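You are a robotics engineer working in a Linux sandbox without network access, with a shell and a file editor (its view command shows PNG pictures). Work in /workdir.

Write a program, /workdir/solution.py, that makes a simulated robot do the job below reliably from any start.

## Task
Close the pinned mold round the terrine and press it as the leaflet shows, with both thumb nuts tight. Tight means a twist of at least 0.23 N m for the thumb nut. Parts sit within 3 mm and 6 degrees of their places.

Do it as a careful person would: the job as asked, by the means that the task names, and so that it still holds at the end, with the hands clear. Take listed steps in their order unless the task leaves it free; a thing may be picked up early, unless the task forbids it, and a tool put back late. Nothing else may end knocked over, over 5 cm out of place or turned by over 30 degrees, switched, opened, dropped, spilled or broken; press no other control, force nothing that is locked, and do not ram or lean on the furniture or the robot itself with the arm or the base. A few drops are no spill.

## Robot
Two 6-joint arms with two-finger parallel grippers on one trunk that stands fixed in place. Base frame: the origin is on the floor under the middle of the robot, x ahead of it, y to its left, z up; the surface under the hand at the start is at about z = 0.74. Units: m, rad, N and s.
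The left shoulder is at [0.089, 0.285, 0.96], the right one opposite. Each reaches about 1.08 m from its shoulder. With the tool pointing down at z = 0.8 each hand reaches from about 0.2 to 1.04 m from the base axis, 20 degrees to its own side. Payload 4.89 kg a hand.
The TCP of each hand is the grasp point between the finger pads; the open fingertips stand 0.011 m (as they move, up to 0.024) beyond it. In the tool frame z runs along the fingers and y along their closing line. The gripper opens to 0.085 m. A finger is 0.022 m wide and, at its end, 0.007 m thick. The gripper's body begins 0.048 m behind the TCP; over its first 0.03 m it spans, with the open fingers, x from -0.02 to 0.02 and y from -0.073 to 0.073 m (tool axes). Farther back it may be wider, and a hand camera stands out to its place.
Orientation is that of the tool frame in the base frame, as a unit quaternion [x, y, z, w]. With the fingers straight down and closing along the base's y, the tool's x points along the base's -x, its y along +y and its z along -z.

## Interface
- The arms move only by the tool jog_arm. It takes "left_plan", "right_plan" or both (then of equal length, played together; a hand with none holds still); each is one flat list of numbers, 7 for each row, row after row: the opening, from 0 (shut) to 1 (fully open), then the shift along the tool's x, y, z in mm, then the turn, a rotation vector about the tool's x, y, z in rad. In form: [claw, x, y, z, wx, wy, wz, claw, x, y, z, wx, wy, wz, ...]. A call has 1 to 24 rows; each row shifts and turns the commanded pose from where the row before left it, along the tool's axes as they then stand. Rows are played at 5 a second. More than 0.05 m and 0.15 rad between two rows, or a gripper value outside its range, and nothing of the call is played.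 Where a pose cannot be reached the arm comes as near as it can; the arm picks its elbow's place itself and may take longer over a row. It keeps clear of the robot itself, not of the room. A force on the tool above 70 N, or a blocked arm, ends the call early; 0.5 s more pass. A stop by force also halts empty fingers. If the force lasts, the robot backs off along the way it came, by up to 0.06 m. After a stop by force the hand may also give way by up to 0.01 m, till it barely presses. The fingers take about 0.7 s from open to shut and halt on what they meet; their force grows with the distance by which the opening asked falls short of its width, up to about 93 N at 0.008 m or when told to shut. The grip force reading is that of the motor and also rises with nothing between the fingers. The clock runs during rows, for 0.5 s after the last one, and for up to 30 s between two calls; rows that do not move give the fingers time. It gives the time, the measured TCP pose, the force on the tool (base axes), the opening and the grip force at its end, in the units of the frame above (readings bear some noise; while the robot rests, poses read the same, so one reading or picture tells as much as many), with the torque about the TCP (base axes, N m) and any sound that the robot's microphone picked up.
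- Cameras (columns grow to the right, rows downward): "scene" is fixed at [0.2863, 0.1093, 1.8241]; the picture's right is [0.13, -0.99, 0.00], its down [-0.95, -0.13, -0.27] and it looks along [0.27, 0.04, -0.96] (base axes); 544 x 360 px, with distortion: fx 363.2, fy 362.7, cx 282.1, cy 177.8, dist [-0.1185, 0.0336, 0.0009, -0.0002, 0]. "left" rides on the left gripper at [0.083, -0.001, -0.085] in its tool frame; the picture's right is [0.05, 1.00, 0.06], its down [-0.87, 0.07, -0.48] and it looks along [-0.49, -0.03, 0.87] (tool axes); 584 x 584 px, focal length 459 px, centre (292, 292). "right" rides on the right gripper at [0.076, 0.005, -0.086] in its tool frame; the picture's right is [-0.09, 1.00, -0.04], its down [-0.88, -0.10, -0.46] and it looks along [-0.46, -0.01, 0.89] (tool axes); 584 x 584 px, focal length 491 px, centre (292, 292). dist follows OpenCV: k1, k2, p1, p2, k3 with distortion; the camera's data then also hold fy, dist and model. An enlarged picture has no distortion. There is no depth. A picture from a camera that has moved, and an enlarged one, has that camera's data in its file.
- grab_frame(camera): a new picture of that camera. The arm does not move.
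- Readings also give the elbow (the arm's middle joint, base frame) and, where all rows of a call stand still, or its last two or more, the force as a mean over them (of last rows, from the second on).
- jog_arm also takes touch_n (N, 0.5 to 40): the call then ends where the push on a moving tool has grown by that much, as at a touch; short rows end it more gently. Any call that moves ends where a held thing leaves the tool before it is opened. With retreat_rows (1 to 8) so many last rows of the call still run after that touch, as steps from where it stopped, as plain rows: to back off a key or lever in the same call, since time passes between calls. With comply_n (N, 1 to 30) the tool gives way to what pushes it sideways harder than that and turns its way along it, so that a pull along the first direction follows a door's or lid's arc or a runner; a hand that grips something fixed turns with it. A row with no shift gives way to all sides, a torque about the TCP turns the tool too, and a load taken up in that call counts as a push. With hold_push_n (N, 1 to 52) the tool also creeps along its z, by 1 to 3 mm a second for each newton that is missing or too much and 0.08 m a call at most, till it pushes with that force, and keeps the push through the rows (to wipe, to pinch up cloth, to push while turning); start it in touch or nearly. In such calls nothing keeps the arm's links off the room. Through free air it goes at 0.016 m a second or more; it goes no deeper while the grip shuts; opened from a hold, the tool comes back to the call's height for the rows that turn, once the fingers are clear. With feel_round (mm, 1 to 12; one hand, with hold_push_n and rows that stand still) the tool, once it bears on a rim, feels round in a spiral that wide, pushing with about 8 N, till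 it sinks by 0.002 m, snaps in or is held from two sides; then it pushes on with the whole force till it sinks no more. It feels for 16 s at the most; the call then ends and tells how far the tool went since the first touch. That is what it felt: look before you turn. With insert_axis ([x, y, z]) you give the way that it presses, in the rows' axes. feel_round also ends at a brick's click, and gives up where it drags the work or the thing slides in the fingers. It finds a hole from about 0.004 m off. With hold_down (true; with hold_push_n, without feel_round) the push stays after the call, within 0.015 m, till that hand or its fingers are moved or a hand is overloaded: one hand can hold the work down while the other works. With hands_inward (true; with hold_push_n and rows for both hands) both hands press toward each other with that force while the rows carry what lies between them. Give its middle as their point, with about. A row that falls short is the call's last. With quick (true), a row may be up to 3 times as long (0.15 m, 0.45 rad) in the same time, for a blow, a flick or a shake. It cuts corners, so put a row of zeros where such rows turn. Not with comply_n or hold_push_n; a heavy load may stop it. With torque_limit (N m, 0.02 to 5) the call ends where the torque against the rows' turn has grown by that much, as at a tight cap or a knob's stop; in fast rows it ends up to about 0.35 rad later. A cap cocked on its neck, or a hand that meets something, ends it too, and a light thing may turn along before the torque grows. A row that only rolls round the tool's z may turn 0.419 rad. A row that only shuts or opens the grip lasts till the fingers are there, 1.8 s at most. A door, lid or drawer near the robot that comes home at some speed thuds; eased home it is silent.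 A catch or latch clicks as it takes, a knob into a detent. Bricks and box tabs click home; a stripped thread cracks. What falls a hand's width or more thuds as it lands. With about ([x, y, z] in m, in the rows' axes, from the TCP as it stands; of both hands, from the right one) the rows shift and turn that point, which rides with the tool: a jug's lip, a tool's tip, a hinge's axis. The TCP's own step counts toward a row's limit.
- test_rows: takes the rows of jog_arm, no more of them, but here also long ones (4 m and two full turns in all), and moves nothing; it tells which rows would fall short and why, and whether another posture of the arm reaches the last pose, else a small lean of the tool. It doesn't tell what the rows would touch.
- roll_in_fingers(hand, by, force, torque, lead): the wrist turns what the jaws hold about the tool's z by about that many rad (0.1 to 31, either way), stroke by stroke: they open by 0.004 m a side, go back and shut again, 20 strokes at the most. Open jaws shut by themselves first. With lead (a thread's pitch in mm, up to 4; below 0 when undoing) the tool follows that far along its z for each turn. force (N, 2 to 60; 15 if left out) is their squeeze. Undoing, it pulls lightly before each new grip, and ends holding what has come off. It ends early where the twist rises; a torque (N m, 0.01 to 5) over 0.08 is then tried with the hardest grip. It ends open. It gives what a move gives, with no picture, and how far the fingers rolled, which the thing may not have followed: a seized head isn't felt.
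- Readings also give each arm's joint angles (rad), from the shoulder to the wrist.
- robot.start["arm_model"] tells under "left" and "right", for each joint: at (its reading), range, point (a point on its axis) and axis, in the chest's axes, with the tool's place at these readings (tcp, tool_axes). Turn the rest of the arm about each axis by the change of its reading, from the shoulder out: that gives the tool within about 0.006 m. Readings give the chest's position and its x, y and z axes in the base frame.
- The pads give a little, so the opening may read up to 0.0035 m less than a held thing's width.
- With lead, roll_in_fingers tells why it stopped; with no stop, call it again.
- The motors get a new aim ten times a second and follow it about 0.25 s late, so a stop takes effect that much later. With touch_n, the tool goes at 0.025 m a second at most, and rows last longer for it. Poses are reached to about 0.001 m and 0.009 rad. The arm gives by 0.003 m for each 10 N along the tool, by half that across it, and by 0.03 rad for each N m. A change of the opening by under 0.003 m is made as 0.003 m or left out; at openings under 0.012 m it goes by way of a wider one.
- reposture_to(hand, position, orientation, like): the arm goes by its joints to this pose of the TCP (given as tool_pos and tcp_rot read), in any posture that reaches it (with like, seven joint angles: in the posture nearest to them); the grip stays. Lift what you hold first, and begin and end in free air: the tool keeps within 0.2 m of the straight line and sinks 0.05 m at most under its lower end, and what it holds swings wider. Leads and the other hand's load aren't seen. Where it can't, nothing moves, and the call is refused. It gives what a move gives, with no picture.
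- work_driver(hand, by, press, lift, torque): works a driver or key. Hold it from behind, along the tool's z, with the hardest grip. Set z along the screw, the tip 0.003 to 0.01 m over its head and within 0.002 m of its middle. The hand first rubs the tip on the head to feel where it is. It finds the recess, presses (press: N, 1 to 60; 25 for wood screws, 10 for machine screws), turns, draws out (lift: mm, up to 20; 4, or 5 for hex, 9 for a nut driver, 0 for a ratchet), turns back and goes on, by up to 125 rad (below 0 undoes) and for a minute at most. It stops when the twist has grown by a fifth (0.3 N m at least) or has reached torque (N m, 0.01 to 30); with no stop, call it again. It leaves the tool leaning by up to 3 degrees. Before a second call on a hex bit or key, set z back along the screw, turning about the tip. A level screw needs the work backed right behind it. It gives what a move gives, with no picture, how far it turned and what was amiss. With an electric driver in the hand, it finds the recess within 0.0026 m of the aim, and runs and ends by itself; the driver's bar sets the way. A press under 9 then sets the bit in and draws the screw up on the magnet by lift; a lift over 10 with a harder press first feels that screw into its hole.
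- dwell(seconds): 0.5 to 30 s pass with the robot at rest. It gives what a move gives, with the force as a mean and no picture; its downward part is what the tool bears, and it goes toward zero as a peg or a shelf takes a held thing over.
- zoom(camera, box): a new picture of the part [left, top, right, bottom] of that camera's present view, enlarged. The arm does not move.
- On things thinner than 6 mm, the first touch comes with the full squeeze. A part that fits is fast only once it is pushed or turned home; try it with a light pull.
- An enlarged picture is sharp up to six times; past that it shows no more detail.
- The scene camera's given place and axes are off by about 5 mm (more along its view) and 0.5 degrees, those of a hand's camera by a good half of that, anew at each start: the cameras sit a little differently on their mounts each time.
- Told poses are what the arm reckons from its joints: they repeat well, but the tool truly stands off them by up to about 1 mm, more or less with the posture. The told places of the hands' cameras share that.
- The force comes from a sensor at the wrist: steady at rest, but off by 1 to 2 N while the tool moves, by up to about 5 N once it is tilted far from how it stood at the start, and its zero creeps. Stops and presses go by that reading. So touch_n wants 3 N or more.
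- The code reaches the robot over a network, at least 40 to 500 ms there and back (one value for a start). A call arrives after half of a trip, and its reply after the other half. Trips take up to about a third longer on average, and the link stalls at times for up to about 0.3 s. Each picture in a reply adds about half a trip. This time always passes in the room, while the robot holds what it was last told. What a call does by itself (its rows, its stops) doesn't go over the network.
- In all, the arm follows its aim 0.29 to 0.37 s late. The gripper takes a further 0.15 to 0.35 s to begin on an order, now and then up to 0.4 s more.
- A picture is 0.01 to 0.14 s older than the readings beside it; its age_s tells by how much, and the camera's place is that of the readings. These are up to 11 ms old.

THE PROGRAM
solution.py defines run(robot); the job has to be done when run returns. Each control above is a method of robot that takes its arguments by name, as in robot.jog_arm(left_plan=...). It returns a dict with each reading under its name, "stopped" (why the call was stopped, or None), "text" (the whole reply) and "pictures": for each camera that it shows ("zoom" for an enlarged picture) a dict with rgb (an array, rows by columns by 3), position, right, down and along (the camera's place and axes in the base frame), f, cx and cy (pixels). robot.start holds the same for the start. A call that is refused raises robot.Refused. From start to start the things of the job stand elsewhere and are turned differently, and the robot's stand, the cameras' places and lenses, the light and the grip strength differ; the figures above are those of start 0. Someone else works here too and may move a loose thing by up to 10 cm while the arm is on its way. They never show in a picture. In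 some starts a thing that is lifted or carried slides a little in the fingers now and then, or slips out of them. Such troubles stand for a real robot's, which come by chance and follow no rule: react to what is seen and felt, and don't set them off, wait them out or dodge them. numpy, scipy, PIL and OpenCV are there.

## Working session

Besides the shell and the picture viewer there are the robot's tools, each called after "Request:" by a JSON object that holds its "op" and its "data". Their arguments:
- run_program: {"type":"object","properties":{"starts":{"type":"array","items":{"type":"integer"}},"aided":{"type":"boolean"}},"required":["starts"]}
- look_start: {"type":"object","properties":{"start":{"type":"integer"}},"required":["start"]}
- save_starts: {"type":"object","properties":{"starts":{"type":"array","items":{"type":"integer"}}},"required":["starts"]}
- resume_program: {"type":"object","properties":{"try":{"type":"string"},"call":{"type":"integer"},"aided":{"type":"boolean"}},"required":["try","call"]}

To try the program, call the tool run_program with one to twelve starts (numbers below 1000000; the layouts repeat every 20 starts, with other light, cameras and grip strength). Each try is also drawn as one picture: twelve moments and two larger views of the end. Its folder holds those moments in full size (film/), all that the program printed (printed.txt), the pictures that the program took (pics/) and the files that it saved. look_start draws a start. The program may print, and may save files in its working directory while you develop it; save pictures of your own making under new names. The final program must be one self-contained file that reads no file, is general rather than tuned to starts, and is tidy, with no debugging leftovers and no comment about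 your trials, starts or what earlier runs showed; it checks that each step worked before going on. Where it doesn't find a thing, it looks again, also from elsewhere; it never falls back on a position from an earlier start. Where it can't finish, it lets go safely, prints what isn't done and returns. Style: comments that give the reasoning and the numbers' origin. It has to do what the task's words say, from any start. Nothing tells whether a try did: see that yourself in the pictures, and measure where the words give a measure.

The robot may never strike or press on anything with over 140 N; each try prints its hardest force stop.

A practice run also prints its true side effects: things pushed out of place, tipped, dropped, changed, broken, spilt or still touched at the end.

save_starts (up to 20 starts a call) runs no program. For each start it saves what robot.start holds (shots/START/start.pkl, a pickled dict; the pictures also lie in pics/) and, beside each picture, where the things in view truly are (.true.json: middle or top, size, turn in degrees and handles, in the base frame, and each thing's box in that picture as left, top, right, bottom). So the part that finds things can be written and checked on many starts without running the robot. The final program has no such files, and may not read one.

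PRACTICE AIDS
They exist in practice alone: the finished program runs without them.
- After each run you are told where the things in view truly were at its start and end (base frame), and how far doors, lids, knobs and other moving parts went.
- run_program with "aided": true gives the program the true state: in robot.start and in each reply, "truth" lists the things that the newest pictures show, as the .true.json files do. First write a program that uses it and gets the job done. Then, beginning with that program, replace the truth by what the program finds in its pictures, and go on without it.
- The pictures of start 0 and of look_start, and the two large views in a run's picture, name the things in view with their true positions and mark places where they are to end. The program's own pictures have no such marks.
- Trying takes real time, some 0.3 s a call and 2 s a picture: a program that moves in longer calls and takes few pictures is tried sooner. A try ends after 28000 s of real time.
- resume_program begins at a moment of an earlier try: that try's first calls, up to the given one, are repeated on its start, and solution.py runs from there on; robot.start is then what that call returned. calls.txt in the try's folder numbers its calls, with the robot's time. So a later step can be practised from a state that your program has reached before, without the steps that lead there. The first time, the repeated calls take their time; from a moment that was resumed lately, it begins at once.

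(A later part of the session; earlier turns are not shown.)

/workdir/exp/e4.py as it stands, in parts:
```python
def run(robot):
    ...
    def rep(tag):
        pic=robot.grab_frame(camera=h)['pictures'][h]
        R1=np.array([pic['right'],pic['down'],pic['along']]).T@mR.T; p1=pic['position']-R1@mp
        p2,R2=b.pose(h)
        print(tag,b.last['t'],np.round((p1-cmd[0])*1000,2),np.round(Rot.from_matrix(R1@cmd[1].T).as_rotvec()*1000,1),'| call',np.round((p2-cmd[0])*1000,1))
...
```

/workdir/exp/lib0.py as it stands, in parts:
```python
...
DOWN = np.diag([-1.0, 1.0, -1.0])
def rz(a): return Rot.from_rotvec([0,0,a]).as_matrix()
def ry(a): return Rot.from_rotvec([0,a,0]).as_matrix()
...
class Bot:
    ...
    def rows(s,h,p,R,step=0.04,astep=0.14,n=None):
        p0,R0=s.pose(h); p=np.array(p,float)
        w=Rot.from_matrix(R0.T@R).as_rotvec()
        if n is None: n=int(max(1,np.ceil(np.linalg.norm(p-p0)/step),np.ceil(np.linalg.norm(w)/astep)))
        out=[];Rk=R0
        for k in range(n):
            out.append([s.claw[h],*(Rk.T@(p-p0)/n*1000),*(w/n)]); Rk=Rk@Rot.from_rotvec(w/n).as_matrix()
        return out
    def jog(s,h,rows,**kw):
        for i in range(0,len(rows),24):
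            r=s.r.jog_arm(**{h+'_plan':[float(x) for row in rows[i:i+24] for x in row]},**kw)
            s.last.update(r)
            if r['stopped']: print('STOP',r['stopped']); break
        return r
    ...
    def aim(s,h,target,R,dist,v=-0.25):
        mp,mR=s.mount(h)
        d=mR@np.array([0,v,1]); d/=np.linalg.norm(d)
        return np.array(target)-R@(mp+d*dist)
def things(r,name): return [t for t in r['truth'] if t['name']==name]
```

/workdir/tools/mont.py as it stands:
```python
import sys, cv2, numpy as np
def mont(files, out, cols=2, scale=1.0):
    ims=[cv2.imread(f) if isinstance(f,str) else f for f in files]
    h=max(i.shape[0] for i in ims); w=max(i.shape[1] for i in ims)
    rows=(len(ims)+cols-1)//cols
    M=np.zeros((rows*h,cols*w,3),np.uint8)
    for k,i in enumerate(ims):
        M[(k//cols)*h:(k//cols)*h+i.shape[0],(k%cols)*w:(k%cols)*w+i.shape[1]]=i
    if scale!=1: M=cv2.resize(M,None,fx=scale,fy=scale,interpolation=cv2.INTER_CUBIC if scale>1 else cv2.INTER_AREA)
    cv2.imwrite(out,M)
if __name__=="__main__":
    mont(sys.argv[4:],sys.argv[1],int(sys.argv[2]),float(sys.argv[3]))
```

Request:
{"op": "run_program", "data": {"starts": [9], "aided": true}}

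```text
start 9: the program ran to its end; ended at 94 s after 80 calls; force stops 0; side effects: none; picture: runs/006_start9/film.png
truly, at the start (base frame, m): terrine press base middle [0.439, -0.003, 0.801], turned -160.0 degrees; pork terrine middle [0.432, -0.289, 0.754], turned 91.0 degrees; long mold wall middle [0.535, 0.287, 0.761], turned -100.0 degrees; long mold wall middle [0.598, 0.289, 0.761], turned -85.0 degrees; short mold wall middle [0.737, 0.288, 0.761], turned 61.0 degrees; short mold wall middle [0.36, 0.314, 0.761], turned -68.0 degrees; mold pin middle [0.734, 0.063, 0.779], turned -101.0 degrees; mold pin middle [0.728, 0.023, 0.779], turned -101.0 degrees; mold pin middle [0.721, -0.016, 0.779], turned -101.0 degrees; mold pin middle [0.713, -0.056, 0.779], turned -101.0 degrees; pressing plate middle [0.704, -0.283, 0.749], turned -72.0 degrees; press bar middle [0.643, 0.012, 0.736], turned -87.0 degrees; press spacer middle [0.83, -0.294, 0.736], turned 80.0 degrees; press spacer middle [0.56, -0.199, 0.736], turned -48.0 degrees; thumb nut middle [0.823, 0.22, 0.739], turned -134.0 degrees; thumb nut middle [0.367, 0.169, 0.739], turned -41.0 degrees
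truly, at the end (base frame, m): terrine press base middle [0.439, -0.003, 0.801], turned -160.0 degrees; pork terrine middle [0.432, -0.289, 0.754], turned 91.0 degrees; long mold wall middle [0.535, 0.287, 0.761], turned -100.0 degrees; long mold wall middle [0.598, 0.289, 0.761], turned -85.0 degrees; short mold wall middle [0.737, 0.288, 0.761], turned 61.0 degrees; short mold wall middle [0.36, 0.314, 0.761], turned -68.0 degrees; mold pin middle [0.734, 0.063, 0.779], turned -101.0 degrees; mold pin middle [0.728, 0.023, 0.779], turned -101.0 degrees; mold pin middle [0.721, -0.016, 0.779], turned -101.0 degrees; mold pin middle [0.713, -0.056, 0.779], turned -101.0 degrees; pressing plate middle [0.704, -0.283, 0.749], turned -72.0 degrees; press bar middle [0.643, 0.012, 0.736], turned -87.0 degrees; press spacer middle [0.83, -0.294, 0.736], turned 80.0 degrees; press spacer middle [0.56, -0.199, 0.736], turned -48.0 degrees; thumb nut middle [0.823, 0.22, 0.739], turned -134.0 degrees; thumb nut middle [0.367, 0.169, 0.739], turned -41.0 degrees
| call [0.  0.7 0.5]
 hop-y 10.5 [-0.1   0.36  0.  ] [-1.2 -2.8  0.4] | call [0.  0.3 0.2]
 down 12.6 [ 0.09  0.12 -0.24] [-0.3 -0.6 -0. ] | call [ 0.3  0.3 -0.1]
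 touch 15.2 [-0.02  0.26  0.02] [ 0.2 -0.6 -0.1] | call [0.2 0.4 0.3]
 slow 18.0 [ 0.41  0.06 -0.06] [-0.  -0.6  0.2] | call [ 0.1  0.1 -0. ]
far 21.8 [-0.49  0.23  0.5 ] [ 3.7 -2.9  0.4] | call [-0.4  0.1  0.6]
 wig 23.7 [-0.4   0.01  1.  ] [ 4.  -2.6  5.6] | call [-0.5 -0.   1.2]
 hopx 25.7 [ 0.12 -0.13  0.8 ] [ 3.6 -2.9  5.7] | call [ 0.1 -0.1  0.8]
 hopy 27.6 [0.13 0.78 0.9 ] [ 3.7 -2.9  5.6] | call [0.2 0.5 1.1]
 hop-y 29.6 [0.21 0.17 0.79] [ 3.6 -2.7  5.6] | call [ 0.  -0.1  0.6]
 down 31.8 [ 0.04 -0.    1.33] [ 3.9 -3.   5.6] | call [ 0.1 -0.1  1.2]
 touch 34.5 [-0.09 -0.01  1.1 ] [ 4.  -2.7  5.4] | call [-0.1 -0.1  1. ]
 slow 37.2 [ 0.03 -0.11  1.4 ] [ 3.8 -2.9  5.5] | call [ 0.1 -0.1  1.4]
far 41.0 [-0.44 -0.14  1.26] [ 2.1 -1.9  0.5] | call [-0.3  0.1  1.5]
 wig 42.9 [-0.37 -0.17  1.66] [ 2.  -1.8  4.7] | call [-0.2 -0.   1.8]
 hopx 44.9 [-0.27 -0.17  1.07] [ 2.  -1.8  4.7] | call [-0.2 -0.1  1.2]
 hopy 46.9 [-0.37  0.13  1.37] [ 2.  -1.8  4.7] | call [-0.2 -0.   1.6]
 hop-y 48.8 [-0.38  0.43  1.66] [ 2.  -1.7  4.7] | call [-0.2  0.4  1.9]
 down 51.0 [-0.27  0.42  1.68] [ 1.8 -1.7  5. ] | call [-0.3  0.5  1.7]
 touch 53.5 [-0.39  0.43  1.36] [ 1.9 -1.7  4.9] | call [-0.4  0.5  1.7]
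 slow 56.3 [-0.27  0.42  1.67] [ 1.8 -1.7  5. ] | call [-0.4  0.5  2. ]
far 59.8 [ 0.68 -0.03  1.77] [ 1.7  0.3 -1. ] | call [0.4 0.1 1.9]
 wig 61.8 [0.81 0.04 2.01] [ 1.4 -0.3  0.6] | call [0.5 0.2 1.9]
 hopx 63.8 [ 0.5  -0.06  1.61] [ 1.4 -0.2  0.6] | call [0.2 0.1 1.5]
 hopy 65.9 [0.5  0.14 1.92] [ 1.4 -0.3  0.5] | call [0.4 0.3 1.9]
 hop-y 67.8 [0.5  0.54 1.71] [ 1.4 -0.2  0.5] | call [0.4 0.6 1.6]
 down 70.0 [0.49 0.52 2.12] [ 1.2 -0.1  0.6] | call [0.4 0.7 2.1]
 touch 72.6 [0.61 0.52 2.04] [ 1.  -0.3  0.9] | call [0.6 0.5 2. ]
 slow 75.3 [0.6  0.47 2.2 ] [ 1.6 -0.1  0.9] | call [0.5 0.4 2.4]
far 78.1 [ 0.08 -0.06  2.21] [2.6 1.6 3.1] | call [-0.1 -0.2  3.2]
 wig 80.0 [ 0.03 -0.07  2.49] [2.2 0.7 0.7] | call [-0.2 -0.2  2.7]
 hopx 82.0 [ 0.33 -0.29  2.5 ] [2.5 0.5 0.2] | call [ 0.3 -0.2  2.5]
 hopy 83.9 [0.22 0.1  2.79] [2.1 0.7 0.6] | call [0.5 0.  3. ]
 hop-y 85.9 [0.22 0.5  2.89] [2.1 0.7 0.6] | call [0.4 0.4 3.1]
 down 88.2 [0.35 0.62 1.91] [2.  0.4 0.8] | call [0.2 0.4 2.2]
 touch 90.8 [0.43 0.5  3.19] [2.  0.6 0.5] | call [0.3 0.5 3.2]
 slow 93.5 [0.44 0.62 3.01] [2.1 0.5 0.7] | call [0.2 0.4 2.8]
```

```bash
cd /workdir && head -64 runs/006_start9/printed.txt
```

```text
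far 2.6 [ 0.25  0.05 -0.17] [-1.4 -2.9  2.8] | call [-0.1 -0.1 -0.1]
 wig 4.6 [ 0.3   0.14 -0.27] [-1.5 -3.   0.2] | call [ 0.   0.1 -0.1]
 hopx 6.6 [-0.1   0.04 -0.07] [-1.4 -3.   0.2] | call [-0.4  0.1  0.1]
 hopy 8.5 [0.02 0.74 0.13] [-1.4 -3.1  0.3] | call [0.  0.7 0.5]
 hop-y 10.5 [-0.1   0.36  0.  ] [-1.2 -2.8  0.4] | call [0.  0.3 0.2]
 down 12.6 [ 0.09  0.12 -0.24] [-0.3 -0.6 -0. ] | call [ 0.3  0.3 -0.1]
 touch 15.2 [-0.02  0.26  0.02] [ 0.2 -0.6 -0.1] | call [0.2 0.4 0.3]
 slow 18.0 [ 0.41  0.06 -0.06] [-0.  -0.6  0.2] | call [ 0.1  0.1 -0. ]
far 21.8 [-0.49  0.23  0.5 ] [ 3.7 -2.9  0.4] | call [-0.4  0.1  0.6]
 wig 23.7 [-0.4   0.01  1.  ] [ 4.  -2.6  5.6] | call [-0.5 -0.   1.2]
 hopx 25.7 [ 0.12 -0.13  0.8 ] [ 3.6 -2.9  5.7] | call [ 0.1 -0.1  0.8]
 hopy 27.6 [0.13 0.78 0.9 ] [ 3.7 -2.9  5.6] | call [0.2 0.5 1.1]
 hop-y 29.6 [0.21 0.17 0.79] [ 3.6 -2.7  5.6] | call [ 0.  -0.1  0.6]
 down 31.8 [ 0.04 -0.    1.33] [ 3.9 -3.   5.6] | call [ 0.1 -0.1  1.2]
 touch 34.5 [-0.09 -0.01  1.1 ] [ 4.  -2.7  5.4] | call [-0.1 -0.1  1. ]
 slow 37.2 [ 0.03 -0.11  1.4 ] [ 3.8 -2.9  5.5] | call [ 0.1 -0.1  1.4]
far 41.0 [-0.44 -0.14  1.26] [ 2.1 -1.9  0.5] | call [-0.3  0.1  1.5]
 wig 42.9 [-0.37 -0.17  1.66] [ 2.  -1.8  4.7] | call [-0.2 -0.   1.8]
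 hopx 44.9 [-0.27 -0.17  1.07] [ 2.  -1.8  4.7] | call [-0.2 -0.1  1.2]
 hopy 46.9 [-0.37  0.13  1.37] [ 2.  -1.8  4.7] | call [-0.2 -0.   1.6]
 hop-y 48.8 [-0.38  0.43  1.66] [ 2.  -1.7  4.7] | call [-0.2  0.4  1.9]
 down 51.0 [-0.27  0.42  1.68] [ 1.8 -1.7  5. ] | call [-0.3  0.5  1.7]
 touch 53.5 [-0.39  0.43  1.36] [ 1.9 -1.7  4.9] | call [-0.4  0.5  1.7]
 slow 56.3 [-0.27  0.42  1.67] [ 1.8 -1.7  5. ] | call [-0.4  0.5  2. ]
far 59.8 [ 0.68 -0.03  1.77] [ 1.7  0.3 -1. ] | call [0.4 0.1 1.9]
 wig 61.8 [0.81 0.04 2.01] [ 1.4 -0.3  0.6] | call [0.5 0.2 1.9]
 hopx 63.8 [ 0.5  -0.06  1.61] [ 1.4 -0.2  0.6] | call [0.2 0.1 1.5]
 hopy 65.9 [0.5  0.14 1.92] [ 1.4 -0.3  0.5] | call [0.4 0.3 1.9]
 hop-y 67.8 [0.5  0.54 1.71] [ 1.4 -0.2  0.5] | call [0.4 0.6 1.6]
 down 70.0 [0.49 0.52 2.12] [ 1.2 -0.1  0.6] | call [0.4 0.7 2.1]
 touch 72.6 [0.61 0.52 2.04] [ 1.  -0.3  0.9] | call [0.6 0.5 2. ]
 slow 75.3 [0.6  0.47 2.2 ] [ 1.6 -0.1  0.9] | call [0.5 0.4 2.4]
far 78.1 [ 0.08 -0.06  2.21] [2.6 1.6 3.1] | call [-0.1 -0.2  3.2]
 wig 80.0 [ 0.03 -0.07  2.49] [2.2 0.7 0.7] | call [-0.2 -0.2  2.7]
 hopx 82.0 [ 0.33 -0.29  2.5 ] [2.5 0.5 0.2] | call [ 0.3 -0.2  2.5]
 hopy 83.9 [0.22 0.1  2.79] [2.1 0.7 0.6] | call [0.5 0.  3. ]
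 hop-y 85.9 [0.22 0.5  2.89] [2.1 0.7 0.6] | call [0.4 0.4 3.1]
 down 88.2 [0.35 0.62 1.91] [2.  0.4 0.8] | call [0.2 0.4 2.2]
 touch 90.8 [0.43 0.5  3.19] [2.  0.6 0.5] | call [0.3 0.5 3.2]
 slow 93.5 [0.44 0.62 3.01] [2.1 0.5 0.7] | call [0.2 0.4 2.8]
```

```bash
cd /workdir && mkdir -p src && cat > src/a_head.py <<'EOF'
"""Closes the pinned mold round the terrine and presses it, in the leaflet's order."""

import itertools

import cv2
import numpy as np
from scipy.spatial.transform import Rotation

EOF
cat > src/b_geom.py <<'EOF'

# ---------------------------------------------------------------------------
# Poses: 4 x 4 matrices, with all lengths in millimetres
# ---------------------------------------------------------------------------

def shift(x=0.0, y=0.0, z=0.0):
    pose = np.eye(4)
    pose[:3, 3] = x, y, z
    return pose


def turn(x=0.0, y=0.0, z=0.0):
    """The turn by a rotation vector."""
    pose = np.eye(4)
    pose[:3, :3] = cv2.Rodrigues(np.array([x, y, z], float))[0]
    return pose


def inverse(pose):
    return np.linalg.inv(pose)


def apply(pose, points):
    return np.asarray(points, float) @ pose[:3, :3].T + pose[:3, 3]


def rotvec(pose):
    return Rotation.from_matrix(pose[:3, :3]).as_rotvec()


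def yaw_of(pose):
    return np.arctan2(pose[1, 0], pose[0, 0])


def tilt_of(pose):
    return np.arccos(np.clip(pose[2, 2], -1, 1))


def wrap(angle, period=2 * np.pi):
    return (angle + period / 2) % period - period / 2


def norm(vectors):
    return np.linalg.norm(vectors, axis=-1)


def unit(vectors):
    return vectors / np.maximum(norm(vectors), 1e-9)[..., None]


def stroke(start, end, step):
    """Evenly spread points of a straight edge, each with the edge's direction."""
    count = max(2, int(norm(end - start) / step + 0.37))
    points = start + np.outer((np.arange(count) + 0.5) / count, end - start)
    return points, np.tile(unit(end - start), (count, 1))


class Box:
    """A box between two corners, its edges rounded by a radius."""

    def __init__(self, low, high, radius=0.0, creases=True):
        self.low, self.high = np.minimum(low, high).astype(float), np.maximum(low, high).astype(float)
        self.radius, self.creases = radius, creases

    def edges(self, eye, step):
        """The edges that face an eye. A rounded edge shows where the line of sight grazes it."""
        inner = np.array([self.low + self.radius, self.high - self.radius])
        for axis, side_a, side_b in itertools.product(range(3), (0, 1), (0, 1)):
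            a, b = (axis + 1) % 3, (axis + 2) % 3
            ends, outward = inner.copy(), np.zeros(3)
            ends[:, a], ends[:, b] = inner[side_a, a], inner[side_b, b]
            outward[[a, b]] = 2 * side_a - 1, 2 * side_b - 1
            faces_seen = int(np.sum(((eye - ends[0]) * outward)[[a, b]] > self.radius))
            if faces_seen == 1:
                graze = unit(np.cross(eye - ends[0], ends[1] - ends[0]))
                yield stroke(*(ends + self.radius * graze * np.sign(graze @ outward)), step)
            elif faces_seen == 2 and self.creases:
                yield stroke(*(ends + self.radius * unit(outward)), step)

    def hides(self, points, rays, grow):
        """Which rays, each from its point to the eye, pass through the solid."""
        rays = np.where(np.abs(rays) < 1e-9, 1e-9, rays)
        first, second = (self.low - grow - points) / rays, (self.high + grow - points) / rays
        return np.maximum(np.minimum(first, second).max(1), 0) < np.maximum(first, second).min(1)

    def distance(self, points):
        """How far points lie outside the solid (below 0: inside)."""
        beyond = np.maximum(self.low - points, points - self.high)
        return norm(np.maximum(beyond, 0)) + np.minimum(beyond.max(-1), 0)


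class Tube:
    """An upright cylinder, with the radii of the bores that show on its ends."""

    def __init__(self, x, y, girth, bottom, top, bores=(), radius=0.0, lobes=0.0):
        self.middle, self.girth, self.bottom, self.top = np.array([x, y], float), girth, bottom, top
        self.bores, self.radius, self.lobes = bores, radius, lobes
        self.low, self.high = np.append(self.middle - girth, bottom), np.append(self.middle + girth, top)

    def ring(self, girth, z, step):
        count = max(12, int(2 * np.pi * girth / step * 1.5 + 0.37))
        angle = np.arange(count) * 2 * np.pi / count
        outward = np.stack([np.cos(angle), np.sin(angle), 0 * angle], 1)
        points = np.append(self.middle, z) + outward * (girth * (1 + self.lobes * np.cos(6 * angle)))[:, None]
        return points, unit(np.roll(points, -1, 0) - np.roll(points, 1, 0)), outward

    def edges(self, eye, step):
        for z, up in ((self.top, 1), (self.bottom, -1)):
            end_seen = (eye[2] - z) * up > 0
            points, along, outward = self.ring(self.girth - self.radius, z - up * self.radius, step)
            side_seen = np.sum((eye - points) * outward, 1) > 0
            keep = side_seen != end_seen if self.radius else side_seen | end_seen
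            graze = unit(np.cross(eye - points, along))
            graze *= np.sign(np.sum(graze * (outward + [0, 0, up]), 1))[:, None]
            if end_seen or self.top > self.bottom:
                yield (points + self.radius * graze)[keep], along[keep]
            for bore in self.bores if end_seen else ():
                yield self.ring(bore, z, step)[:2]
        if self.top > self.bottom:
            across = unit(np.cross(eye - np.append(self.middle, 0), [0, 0, 1]))
            rim = self.ring(self.girth, 0, 1.0)[0]
            for foot in rim[[np.argmin(rim @ across), np.argmax(rim @ across)]]:
                yield stroke(foot + [0, 0, self.bottom + self.radius], foot + [0, 0, self.top - self.radius], step)

    def hides(self, points, rays, grow):
        rays = np.where(np.abs(rays) < 1e-9, 1e-9, rays)
        off, flat = points[:, :2] - self.middle, rays[:, :2]
        square = np.sum(flat * flat, 1)
        nearest = -np.sum(off * flat, 1) / square
        chord = nearest ** 2 - (np.sum(off * off, 1) - (self.girth + grow) ** 2) / square
        half = np.sqrt(np.maximum(chord, 0))
        ends = (np.array([[self.bottom - grow], [self.top + grow]]) - points[:, 2]) / rays[:, 2]
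        enter = np.maximum(np.maximum(nearest - half, ends.min(0)), 0)
        return (enter < np.minimum(nearest + half, ends.max(0))) & (self.top > self.bottom)

    def distance(self, points):
        beyond = np.stack([norm(points[..., :2] - self.middle) - self.girth,
                           np.maximum(self.bottom - points[..., 2], points[..., 2] - self.top)], -1)
        return norm(np.maximum(beyond, 0)) + np.minimum(beyond.max(-1), 0)

EOF
cat > tools/meas.py <<'EOF'
import sys, json, glob
exec(open('/workdir/src/a_head.py').read()); exec(open('/workdir/src/b_geom.py').read())
sys.path.insert(0,'/workdir/tools')
from mont import mont
class V:
    def __init__(s,f,h):
        j=json.load(open(f[:-4]+'.json')); s.bgr=cv2.imread(f); s.h=h
        s.pose=np.eye(4); s.pose[:3,:3]=Rotation.from_matrix(np.array([j['right'],j['down'],j['along']]).T).as_matrix(); s.pose[:3,3]=np.array(j['position'])*1000
        s.f=j['f']; s.c=np.array([j['cx'],j['cy']])-0.5
        L=cv2.GaussianBlur(np.log(s.bgr.astype(np.float32)+20),(0,0),0.9)
        s.gx=cv2.Sobel(L,-1,1,0)/8; s.gy=cv2.Sobel(L,-1,0,1)/8
    def proj(s,X,cam):
        Y=apply(inverse(cam),X); return Y[:,:2]/Y[:,2:]*s.f+s.c
def samples(solids,eye,step):
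    P=[];T=[]
    for so in solids:
        for p,t in so.edges(eye,step): P.append(p);T.append(t)
    return np.vstack(P),np.vstack(T)
def campose(v,D): 
    h=v.h
    return v.pose@shift(D[h+'x'],D[h+'y'],D[h+'z'])@turn(D[h+'a']/300,D[h+'b']/300,D[h+'c']/300)@turn(D.get(('va',id(v)),0)/300,D.get(('vb',id(v)),0)/300)
def objpose(n,D): return shift(D[n+'X'],D[n+'Y'],D['Z'+D['hand'+n]])@turn(z=D[n+'W']/100)
def run(items,D,sig,rounds=(8,6,4,3,2,1.5,1.5),step=2.0):
    D0=dict(D)
    for n,b,v in items:
        for k in ('va','vb'): D[(k,id(v))]=D0[(k,id(v))]=D.get((k,id(v)),0); sig[(k,id(v))]=0.03
    keys=list(sig)
    for sg in rounds:
        H=np.diag([1/sig[k]**2 for k in keys]); g=H@np.array([D0[k]-D[k] for k in keys]); out=[]
        for n,build,v in items:
            eye=apply(inverse(objpose(n,D)),campose(v,D)[:3,3]); so=build(D)
            P,T=samples(so,eye,step)
            vis=np.ones(len(P),bool)
            for s_ in so: vis&=~s_.hides(P,eye-P,-0.15-s_.radius*0.5-(s_.lobes*s_.girth if hasattr(s_,'lobes') else 0))
            def uvf(D,P=None):
                if P is None: P=samples(build(D),eye,step)[0]
                return v.proj(apply(objpose(n,D),P),campose(v,D))
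            uv=uvf(D,P); t=unit(uvf(D,P+0.1*T)-uv); nn=np.stack([-t[:,1],t[:,0]],1)
            vis&=(uv>3).all(1)&(uv<580).all(1)
            ts=np.arange(-2.5*sg,2.5*sg+.01,0.25)
            m=(uv[:,None]+nn[:,None]*ts[None,:,None]).astype(np.float32)
            G=norm(cv2.remap(v.gx,m,None,cv2.INTER_CUBIC)*nn[:,None,:1]+cv2.remap(v.gy,m,None,cv2.INTER_CUBIC)*nn[:,None,1:])
            pk=np.zeros_like(G); pk[:,1:-1]=(G[:,1:-1]>=G[:,2:])&(G[:,1:-1]>G[:,:-2])
            sc=pk*G**2/(G**2+0.06**2)*np.exp(-ts**2/2/sg**2); bi=sc.argmax(1); d=ts[bi]; gb=G[np.arange(len(G)),bi]
            w=vis*gb**2/(gb**2+0.06**2)/(1+(d/sg*2)**2)*(sc.max(1)>0)
            J=np.zeros((len(P),len(keys)))
            for i,k in enumerate(keys):
                if isinstance(k,tuple) and k[1]!=id(v): continue
                D2=dict(D); D2[k]+=1e-4
                u2=uvf(D2,None if (isinstance(k,str) and '_' in k) else P)
                if u2.shape==uv.shape: J[:,i]=np.clip(np.sum((u2-uv)*nn,1)/1e-4,-100,100)
            H+=J.T@(J*w[:,None])/sg**2; g+=J.T@(w*d)/sg**2
            im=v.bgr.copy()
            for p,ww,dd in zip(uv[vis],w[vis],d[vis]): cv2.circle(im,tuple(np.round(p*8).astype(int)),6,(0,255,0) if ww>0.15 and abs(dd)<1 else (0,0,255),-1,cv2.LINE_AA,3)
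            out.append(im)
        dx=np.linalg.solve(H,g)
        for k,x in zip(keys,dx): D[k]+=x
    return out
PM=(-1,1)
def base(D):
    d=lambda k:D['b_'+k]
    S=[Box((-d('l'),-d('w'),0),(d('l'),d('w'),d('t'))),Box((-d('pl'),-d('pw'),d('t')-2),(d('pl'),d('pw'),d('pt')),0.5)]
    for a in PM:
        S+=[Box((-d('rl'),a*d('ri'),d('t')-2),(d('rl'),a*d('ro'),d('rt')),0.4),Box((a*d('si'),-d('sl'),d('t')-2),(a*d('so'),d('sl'),d('rt')),0.4),
            Tube(a*d('px'),0,d('pr'),d('t'),d('ph')),Tube(a*d('px'),0,d('sr'),d('ph')-1,d('sh'),radius=1.2)]
        for b in PM: S.append(Tube(a*d('hx'),b*d('hy'),d('hr'),d('t'),d('t')))
    return S
def longw(D):
    d=lambda k:D['l_'+k]
    return [Box((-d('l'),-d('w'),0),(d('l'),d('w'),d('h')),0.3)]+[Tube(a*d('kx'),d('ky'),d('kr'),0,d('kh'),(d('kb'),)) for a in PM]
def shortw(D):
    d=lambda k:D['s_'+k]
    S=[Box((d('x0'),-d('l'),0),(d('x1'),d('l'),d('h')),0.3),Box((d('x1')-1,-d('fl'),0),(d('fx'),d('fl'),d('fh')),0.3)]
    for a in PM: S+=[Tube(0,a*d('ky'),d('kr'),d('k0'),d('k1'),(d('kb'),)),Box((d('x1')-1,a*d('wi'),d('k0')),(d('wx'),a*(d('wi')+3.5),d('k1')),0.3)]
    return S
def plate(D):
    d=lambda k:D['p_'+k]
    return [Box((-d('l'),-d('w'),0),(d('l'),d('w'),d('t')),0.8),Box((-d('rl'),-d('rw'),d('t')-2),(d('rl'),d('rw'),d('h')),0.8)]
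def terr(D):
    d=lambda k:D['t_'+k]
    return [Box((-d('l'),-d('w'),0),(d('l'),d('w'),d('h')),d('r'),False)]
def spacer(D):
    d=lambda k:D['c_'+k]
    return [Tube(0,0,d('r'),0,d('h'),(d('b'),))]
def nut(D):
    d=lambda k:D['n_'+k]
    return [Tube(0,0,d('r'),0,d('h'),(d('b'),),lobes=d('l')/15)]
def bar(D):
    d=lambda k:D['a_'+k]
    return [Box((-d('l'),-d('w'),0),(d('l'),d('w'),d('h')),0.3)]+[Tube(a*d('x'),0,d('r'),d('h'),d('h')) for a in PM]
def rack(D):
    d=lambda k:D['r_'+k]
    S=[Box((-d('l'),-d('w'),0),(d('l'),d('w'),d('h')),0.3)]
    for i in range(4): S+=[Tube(d(f'x{i}'),d(f'y{i}'),d('hr'),d('h0'),d('h1'),radius=d('rr')),Tube(d(f'sx{i}'),d(f'sy{i}'),d('sr'),d('h'),d('h0')+2)]
    return S
EOF
cat > tools/meas1.py <<'EOF'
from meas import *
import pickle
L=[V(f,'L') for f in sorted(glob.glob('/workdir/runs/003_start9/pics/*.png'))[3:]]
R=[V(f,'R') for f in sorted(glob.glob('/workdir/runs/004_start9/pics/*.png'))[3:]]
def hit(v,uv,z):
    d=v.pose[:3,:3]@np.append((np.array(uv)-v.c)/v.f,1); return v.pose[:3,3]+d*(z-v.pose[2,3])/d[2]
def loc(v,uv,z,x,y,w): print(np.round(apply(inverse(shift(x,y,730)@turn(z=np.radians(w))),hit(v,uv,730+z)),1),end=' ')
if __name__=='__main__':
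  for uv,z in [((75,97),8),((492,73),8),((476,221),8),((108,248),8),((151,125),8),((423,107),8),((417,201),8),((167,218),8),((169,128),12),((409,114),12),((404,200),12),((181,215),12),((204,112),12),((204,118),12),((374,102),12),((374,107),12),((131,112),12),((136,112),12),((152,235),12),((157,235),12),((55,244),142),((558,206),142)]: loc(L[0],uv,z,439,-3,-160)
  print()
  for uv,z in [((343,36),62),((366,35),62),((375,468),62),((395,467),62),((287,21),62),((324,493),62),((324,539),62),((324,521),62),((280,71),62),((281,84),62),((238,158),3),((259,382),3),((316,152),3)]: loc(L[8],uv,z,360,314,-68)
  print()
  for uv,z in [((41,185),6),((412,152),6),((421,288),6),((59,325),6),((105,222),38),((371,198),38),((373,235),38),((107,259),38)]: loc(R[0],np.array(uv)/.8,z,704,-283,-72)
  print()
  for uv,z in [((139,188),35),((316,228),35),((305,274),35),((129,236),35),((144,224),92),((197,236),92),((250,248),92),((303,255),92)]: loc(R[7],np.array(uv)/.8,z,724,3.5,-101)
EOF
cd tools && python3 meas1.py
```

```text
[139.  -54.5   8. ] [-143.  -51.    8.] [-143.6   56.1    8. ] [141.4  52.3   8. ] [ 93.3 -33.5   8. ] [-95.7 -32.1   8. ] [-95.2  35.8   8. ] [93.8 32.8  8. ] [ 81.  -31.2  12. ] [-84.6 -28.7  12. ] [-83.8  32.9  12. ] [82.6 30.1 12. ] [ 56.2 -39.8  12. ] [ 56.7 -36.   12. ] [-59.8 -38.2  12. ] [-59.8 -35.   12. ] [104.1 -43.1  12. ] [100.8 -42.9  12. ] [106.2  43.6  12. ] [102.6  43.9  12. ] [121.9  -1.3 142. ] [-122.2    1.1  142. ] 
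[ -6.5 -29.3  62. ] [ -9.7 -29.2  62. ] [-6.8 30.6 62. ] [-9.8 30.7 62. ] [  1.1 -31.8  62. ] [ 0.9 33.5 62. ] [ 1.4 40.3 62. ] [ 1.2 37.6 62. ] [  2.6 -25.4  62. ] [  2.6 -23.7  62. ] [  7.1 -18.4   3. ] [ 6.7 19.5  3. ] [ -6.3 -18.4   3. ] 
[ 84.1 -29.7   6. ] [-85.3 -29.2   6. ] [-85.3  32.9   6. ] [84.5 32.8  6. ] [54.2 -6.  38. ] [-55.3  -5.5  38. ] [-55.    9.5  38. ] [55.2  8.7 38. ] 
[ 78.2 -19.1  35. ] [-82.4 -20.   35. ] [-83.1  23.1  35. ] [78.2 23.8 35. ] [59.2  3.3 92. ] [20.   3.4 92. ] [-20.2   3.5  92. ] [-60.5  -0.1  92. ] 
```

```bash
cd /workdir && cat > tools/meas2.py <<'EOF'
from meas1 import *
from scipy.optimize import least_squares
D={};sig={}
for h in 'LR':
    for k in 'xyz': D[h+k]=0; sig[h+k]=3
    for k in 'abc': D[h+k]=0; sig[h+k]=1.5
    D['Z'+h]=730; sig['Z'+h]=0.5
def obj(n,h,x,y,w):
    D[n+'X'],D[n+'Y'],D[n+'W']=x,y,np.radians(w)*100; D['hand'+n]=h
    sig[n+'X']=sig[n+'Y']=1; sig[n+'W']=3
def dims(p,**kw):
    for k,v in kw.items(): D[p+'_'+k]=v; sig[p+'_'+k]=2
dims('b',l=145,w=55,t=6,pl=84,pw=31,pt=10,rl=58,ri=36.5,ro=40.5,rt=10,si=104,so=108,sl=44,px=127,pr=8,ph=100,sr=4,sh=142,hx=96.5,hy=34,hr=3.2)
dims('l',l=89,w=1.7,h=62,kx=96.5,ky=0,kr=7,kh=31,kb=4.2)
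dims('s',x0=-11,x1=-7.6,l=31.5,h=62,fl=20,fx=6,fh=3,ky=34,kr=7,k0=32,k1=62,kb=4.2,wi=24.5,wx=1.5)
dims('p',l=84,w=31,t=6,rl=55,rw=7.5,h=38)
dims('t',l=82.5,w=29,h=48,r=4); dims('c',r=11,h=12,b=5.3); dims('n',r=15.3,h=17,b=5,l=0.8); dims('a',l=145,w=12,h=12,x=127,r=4.8)
dims('r',l=80,w=21,h=35,hr=7,h0=72,h1=92,rr=2,sr=2.5,**{f'{p}x{i}':-60+40*i for i in range(4) for p in ('','s')},**{f'{p}y{i}':0 for i in range(4) for p in ('','s')})
obj('bL','L',439,-3,-160);obj('bR','R',439,-3,-160);obj('l1','L',535,287,-100);obj('l2','L',598,289,-85);obj('s','L',360.8,312.2,-68)
obj('p','R',704,-283,-72);obj('t','R',432,-289,91);obj('c','R',560,-199,0);obj('n','R',367,169,-41);obj('a','R',643,12,-87);obj('r','R',725,3.5,-101)
items=[('bL',base,v) for v in L[:5]]+[('bR',base,v) for v in R[12:16]]+[(n,longw,v) for v in L[5:8] for n in ('l1','l2')]+[('s',shortw,v) for v in L[8:13]]
items+=[('p',plate,v) for v in R[:3]]+[('t',terr,v) for v in R[3:5]]+[('c',spacer,v) for v in R[5:7]]+[('a',bar,v) for v in R[7:9]]+[('r',rack,v) for v in R[9:12]]+[('n',nut,v) for v in R[16:18]]
s0={k:v for k,v in sig.items() if '_' not in k}
run(items,D,s0,rounds=(12,12,10,8,8,6),step=3)
out=run(items,D,sig,rounds=(8,6,6,4,4,3,3,2,2,1.5,1.5,1.5),step=2.5)
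print({k:round(float(v),2) for k,v in D.items() if isinstance(k,str) and not k.startswith('hand')})
pickle.dump(out,open('/tmp/out.pkl','wb'))
mont([out[i] for i in (1,5,6,8,11,15,16,17,21,24,26,30)],'/workdir/v/a.png',4,0.8)
EOF
cd tools && time python3 meas2.py
```

```text
{'Lx': 0.35, 'Ly': 1.19, 'Lz': -9.28, 'La': 0.21, 'Lb': -1.1, 'Lc': -1.71, 'ZL': 731.11, 'Rx': 0.62, 'Ry': -0.06, 'Rz': 3.65, 'Ra': 1.85, 'Rb': -1.94, 'Rc': 1.06, 'ZR': 730.92, 'b_l': 144.88, 'b_w': 54.97, 'b_t': 8.27, 'b_pl': 84.44, 'b_pw': 31.52, 'b_pt': 13.94, 'b_rl': 59.81, 'b_ri': 36.81, 'b_ro': 39.38, 'b_rt': 10.2, 'b_si': 104.63, 'b_so': 108.26, 'b_sl': 44.97, 'b_px': 126.89, 'b_pr': 7.93, 'b_ph': 101.07, 'b_sr': 3.89, 'b_sh': 140.39, 'b_hx': 96.48, 'b_hy': 34.0, 'b_hr': 3.24, 'l_l': 88.39, 'l_w': 2.02, 'l_h': 60.1, 'l_kx': 96.31, 'l_ky': -0.1, 'l_kr': 7.06, 'l_kh': 28.67, 'l_kb': 4.11, 's_x0': -11.14, 's_x1': -7.49, 's_l': 31.27, 's_h': 60.83, 's_fl': 19.94, 's_fx': 6.27, 's_fh': 1.93, 's_ky': 33.91, 's_kr': 7.04, 's_k0': 29.6, 's_k1': 61.29, 's_kb': 4.23, 's_wi': 25.07, 's_wx': 1.74, 'p_l': 83.95, 'p_w': 31.09, 'p_t': 6.56, 'p_rl': 54.53, 'p_rw': 7.9, 'p_h': 36.18, 't_l': 82.69, 't_w': 29.09, 't_h': 46.79, 't_r': 5.54, 'c_r': 11.05, 'c_h': 11.41, 'c_b': 4.49, 'n_r': 15.77, 'n_h': 16.37, 'n_b': 5.0, 'n_l': -0.47, 'a_l': 144.52, 'a_w': 11.93, 'a_h': 11.49, 'a_x': 126.76, 'a_r': 4.4, 'r_l': 79.94, 'r_w': 22.07, 'r_h': 33.57, 'r_hr': 6.89, 'r_h0': 72.3, 'r_h1': 91.46, 'r_rr': 1.91, 'r_sr': 2.52, 'r_x0': -58.59, 'r_sx0': -59.28, 'r_x1': -18.62, 'r_sx1': -19.18, 'r_x2': 21.31, 'r_sx2': 20.84, 'r_x3': 61.11, 'r_sx3': 60.75, 'r_y0': -1.89, 'r_sy0': -0.89, 'r_y1': 1.63, 'r_sy1': 0.74, 'r_y2': 1.62, 'r_sy2': 0.72, 'r_y3': 1.62, 'r_sy3': 0.65, 'bLX': 437.74, 'bLY': -2.51, 'bLW': -280.02, 'bRX': 439.8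, 'bRY': -2.9, 'bRW': -280.2, 'l1X': 534.56, 'l1Y': 287.12, 'l1W': -175.28, 'l2X': 597.0, 'l2Y': 289.21, 'l2W': -148.34, 'sX': 360.1, 'sY': 312.06, 'sW': -118.0, 'pX': 704.8, 'pY': -283.53, 'pW': -126.34, 'tX': 432.6, 'tY': -290.21, 'tW': 158.83, 'cX': 560.85, 'cY': -199.7, 'cW': 0.38, 'nX': 367.88, 'nY': 168.95, 'nW': -70.77, 'aX': 643.83, 'aY': 10.9, 'aW': -151.38, 'rX': 724.61, 'rY': 3.66, 'rW': -176.39}
real	1m24.773s
user	2m4.171s
sys	0m0.555s
```

View /workdir/v/a.png

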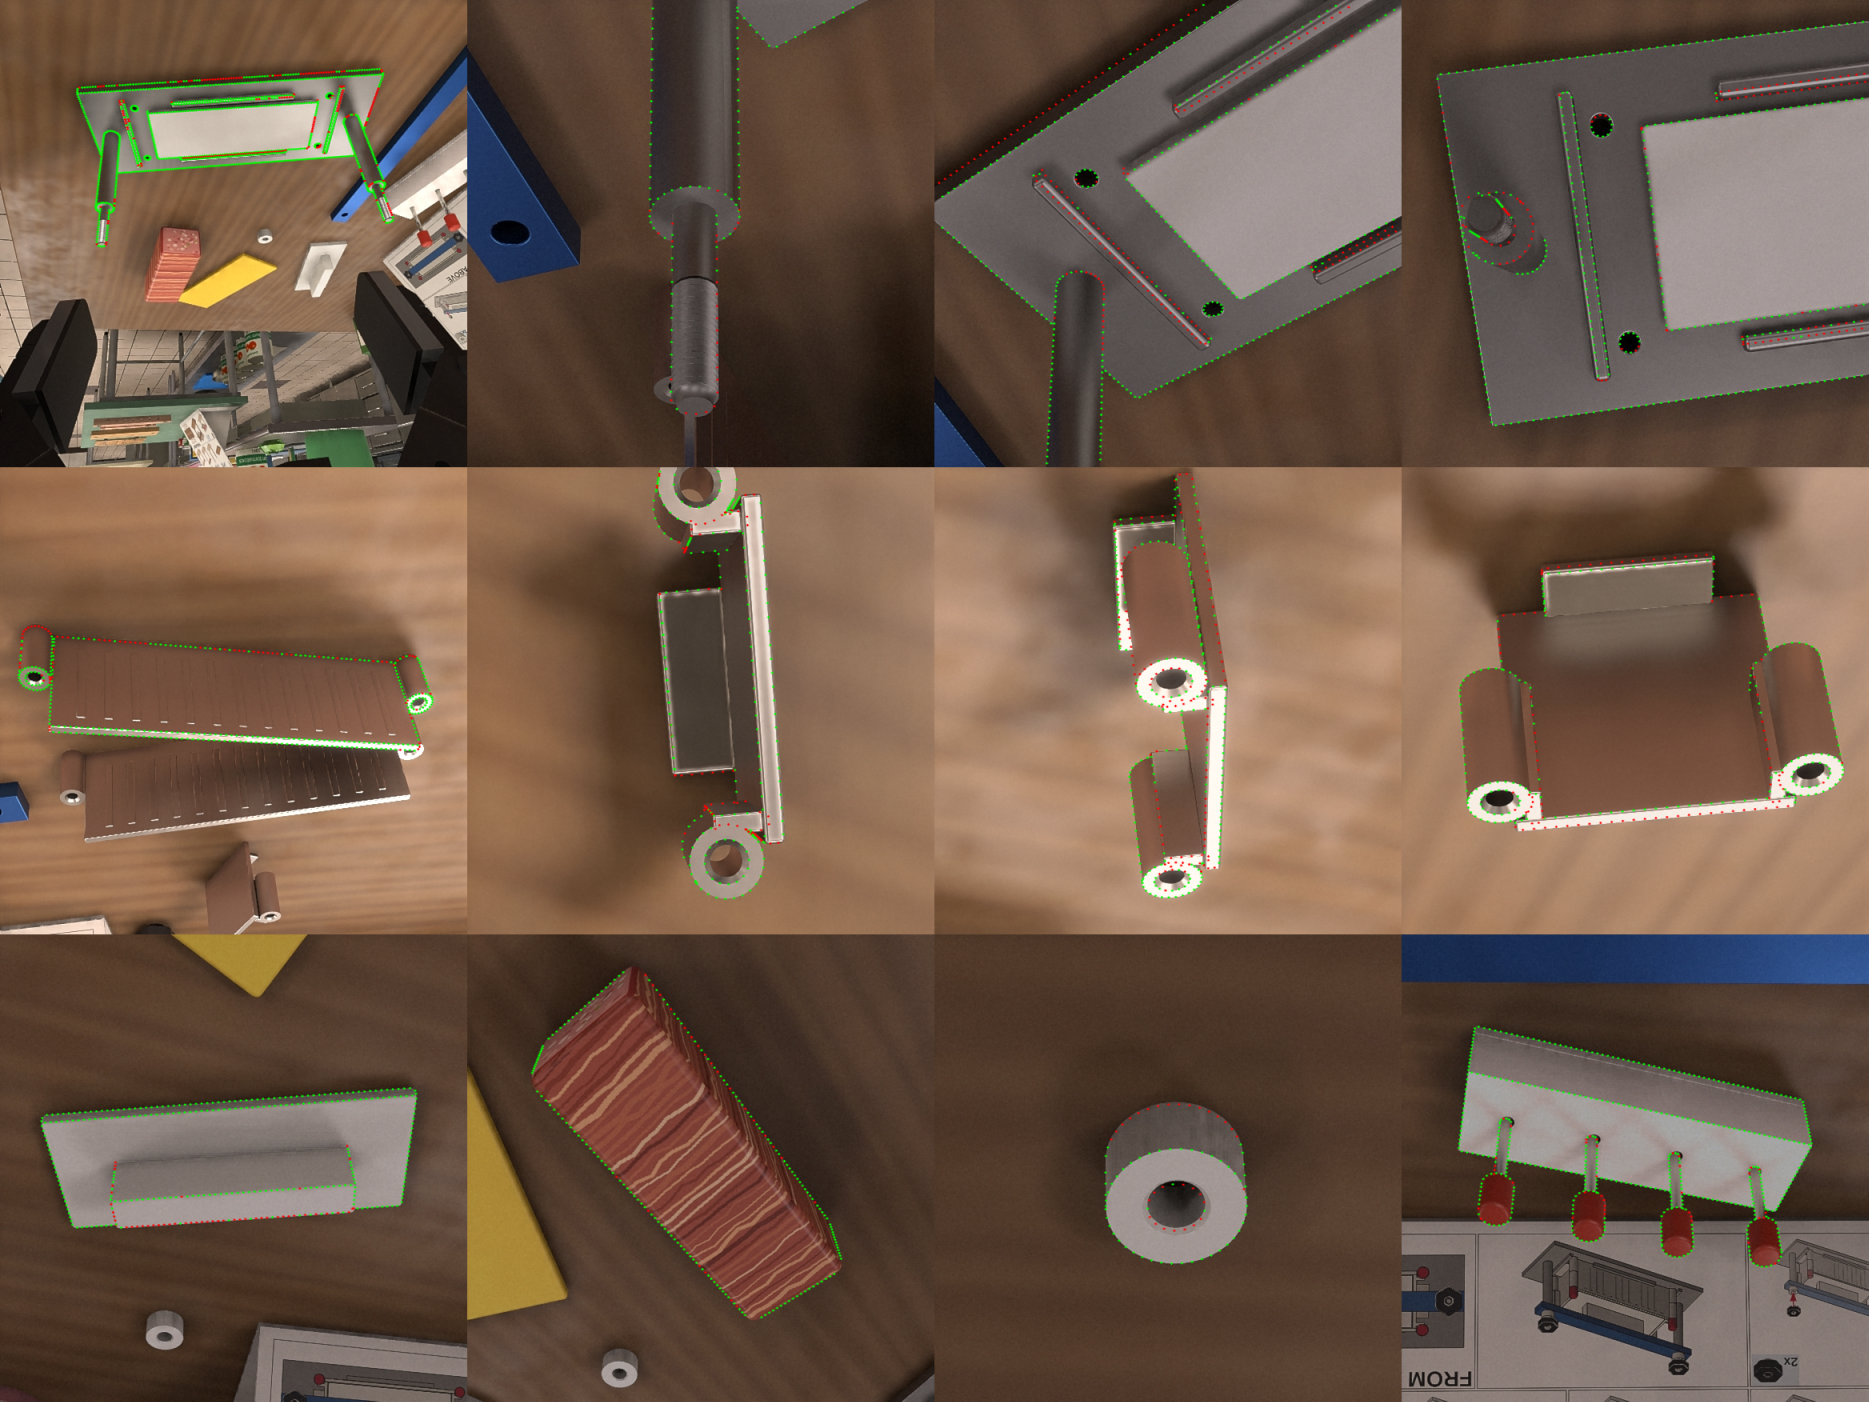

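```bash
cd /workdir
cat > exp/e5.py <<'EOF'
import cv2
def run(robot):
    b=Bot(robot); T=robot.start; log={'start':robot.start,'scene':[],'cal':[],'hover':[]}
    base=things(T,'terrine press base')[0]; z0=base['foot_top_z'][0]; Z=[[1,0,0,0,0,0,0]]
    def both(pl,Rl,pr,Rr):
        n=max(len(b.rows('left',pl,Rl,0.048)),len(b.rows('right',pr,Rr,0.048)))
        r=robot.jog_arm(left_plan=[float(x) for row in b.rows('left',pl,Rl,n=n) for x in row],right_plan=[float(x) for row in b.rows('right',pr,Rr,n=n) for x in row]); b.last.update(r); print(r['stopped'],r['left_tool_pos'],r['right_tool_pos'])
    PK={'left':[0.3,0.78,1.06],'right':[0.3,-0.78,1.06]}
    both(PK['left'],DOWN,PK['right'],DOWN)
    r=robot.grab_frame(camera='scene'); log['whole']=r['pictures']['scene']; log['truth']=r['truth']
    for j in range(3):
        for i in range(3):
            x=i*170;y=j*112
            log['scene'].append(robot.zoom(camera='scene',box=[x,y,x+204,y+136])['pictures']['zoom'])
    def go(h,p,R):
        b.jog(h,b.rows(h,p,R,0.048)+Z); e=b.pose(h)[0]-p
        if np.linalg.norm(e)>0.003: print('short',h,p,e)
    def shot(h):
        return dict(h=h,pic=robot.zoom(camera=h,box=[0,0,584,584])['pictures']['zoom'],pose=b.pose(h),opening=b.last[h+'_opening'])
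    c=np.array([*base['centre'][:2],z0+0.03])
    for h,sg in (('left',1),('right',-1)):
        for yaw,tilt,dist in ((30,0,0.44),(-60,0,0.36),(-150,0,0.44),(-90,-35,0.55)):
            R=rz(np.radians(sg*yaw))@DOWN@ry(np.radians(tilt))
            go(h,b.aim(h,c,R,dist,-0.15),R); log['cal'].append(shot(h))
        seen=set()
        for t in log['truth']:
            if t['centre'][1]*sg<0 or t['name'] in seen or 'base' in t['name']: continue
            seen.add(t['name'])
            y=t['yaw']+(90 if 'short' in t['name'] else 0)
            y=(y+90)%180-90 if max(t['size'][:2])>0.05 else 0
            R=rz(np.radians(y))@DOWN
            go(h,np.array([*t['centre'][:2],z0+0.21])+R@[max(t['size'][:2])/2-0.06,0,0],R); log['hover'].append(dict(shot(h),thing=t))
        go(h,np.array(PK[h]),DOWN)
    pickle.dump(log,open('log.pkl','wb'))
EOF
cat exp/lib0.py exp/e5.py > solution.py; df -h /workdir | tail -1
```

```text
/dev/vda        252G  1.6G   80G   2% /
```

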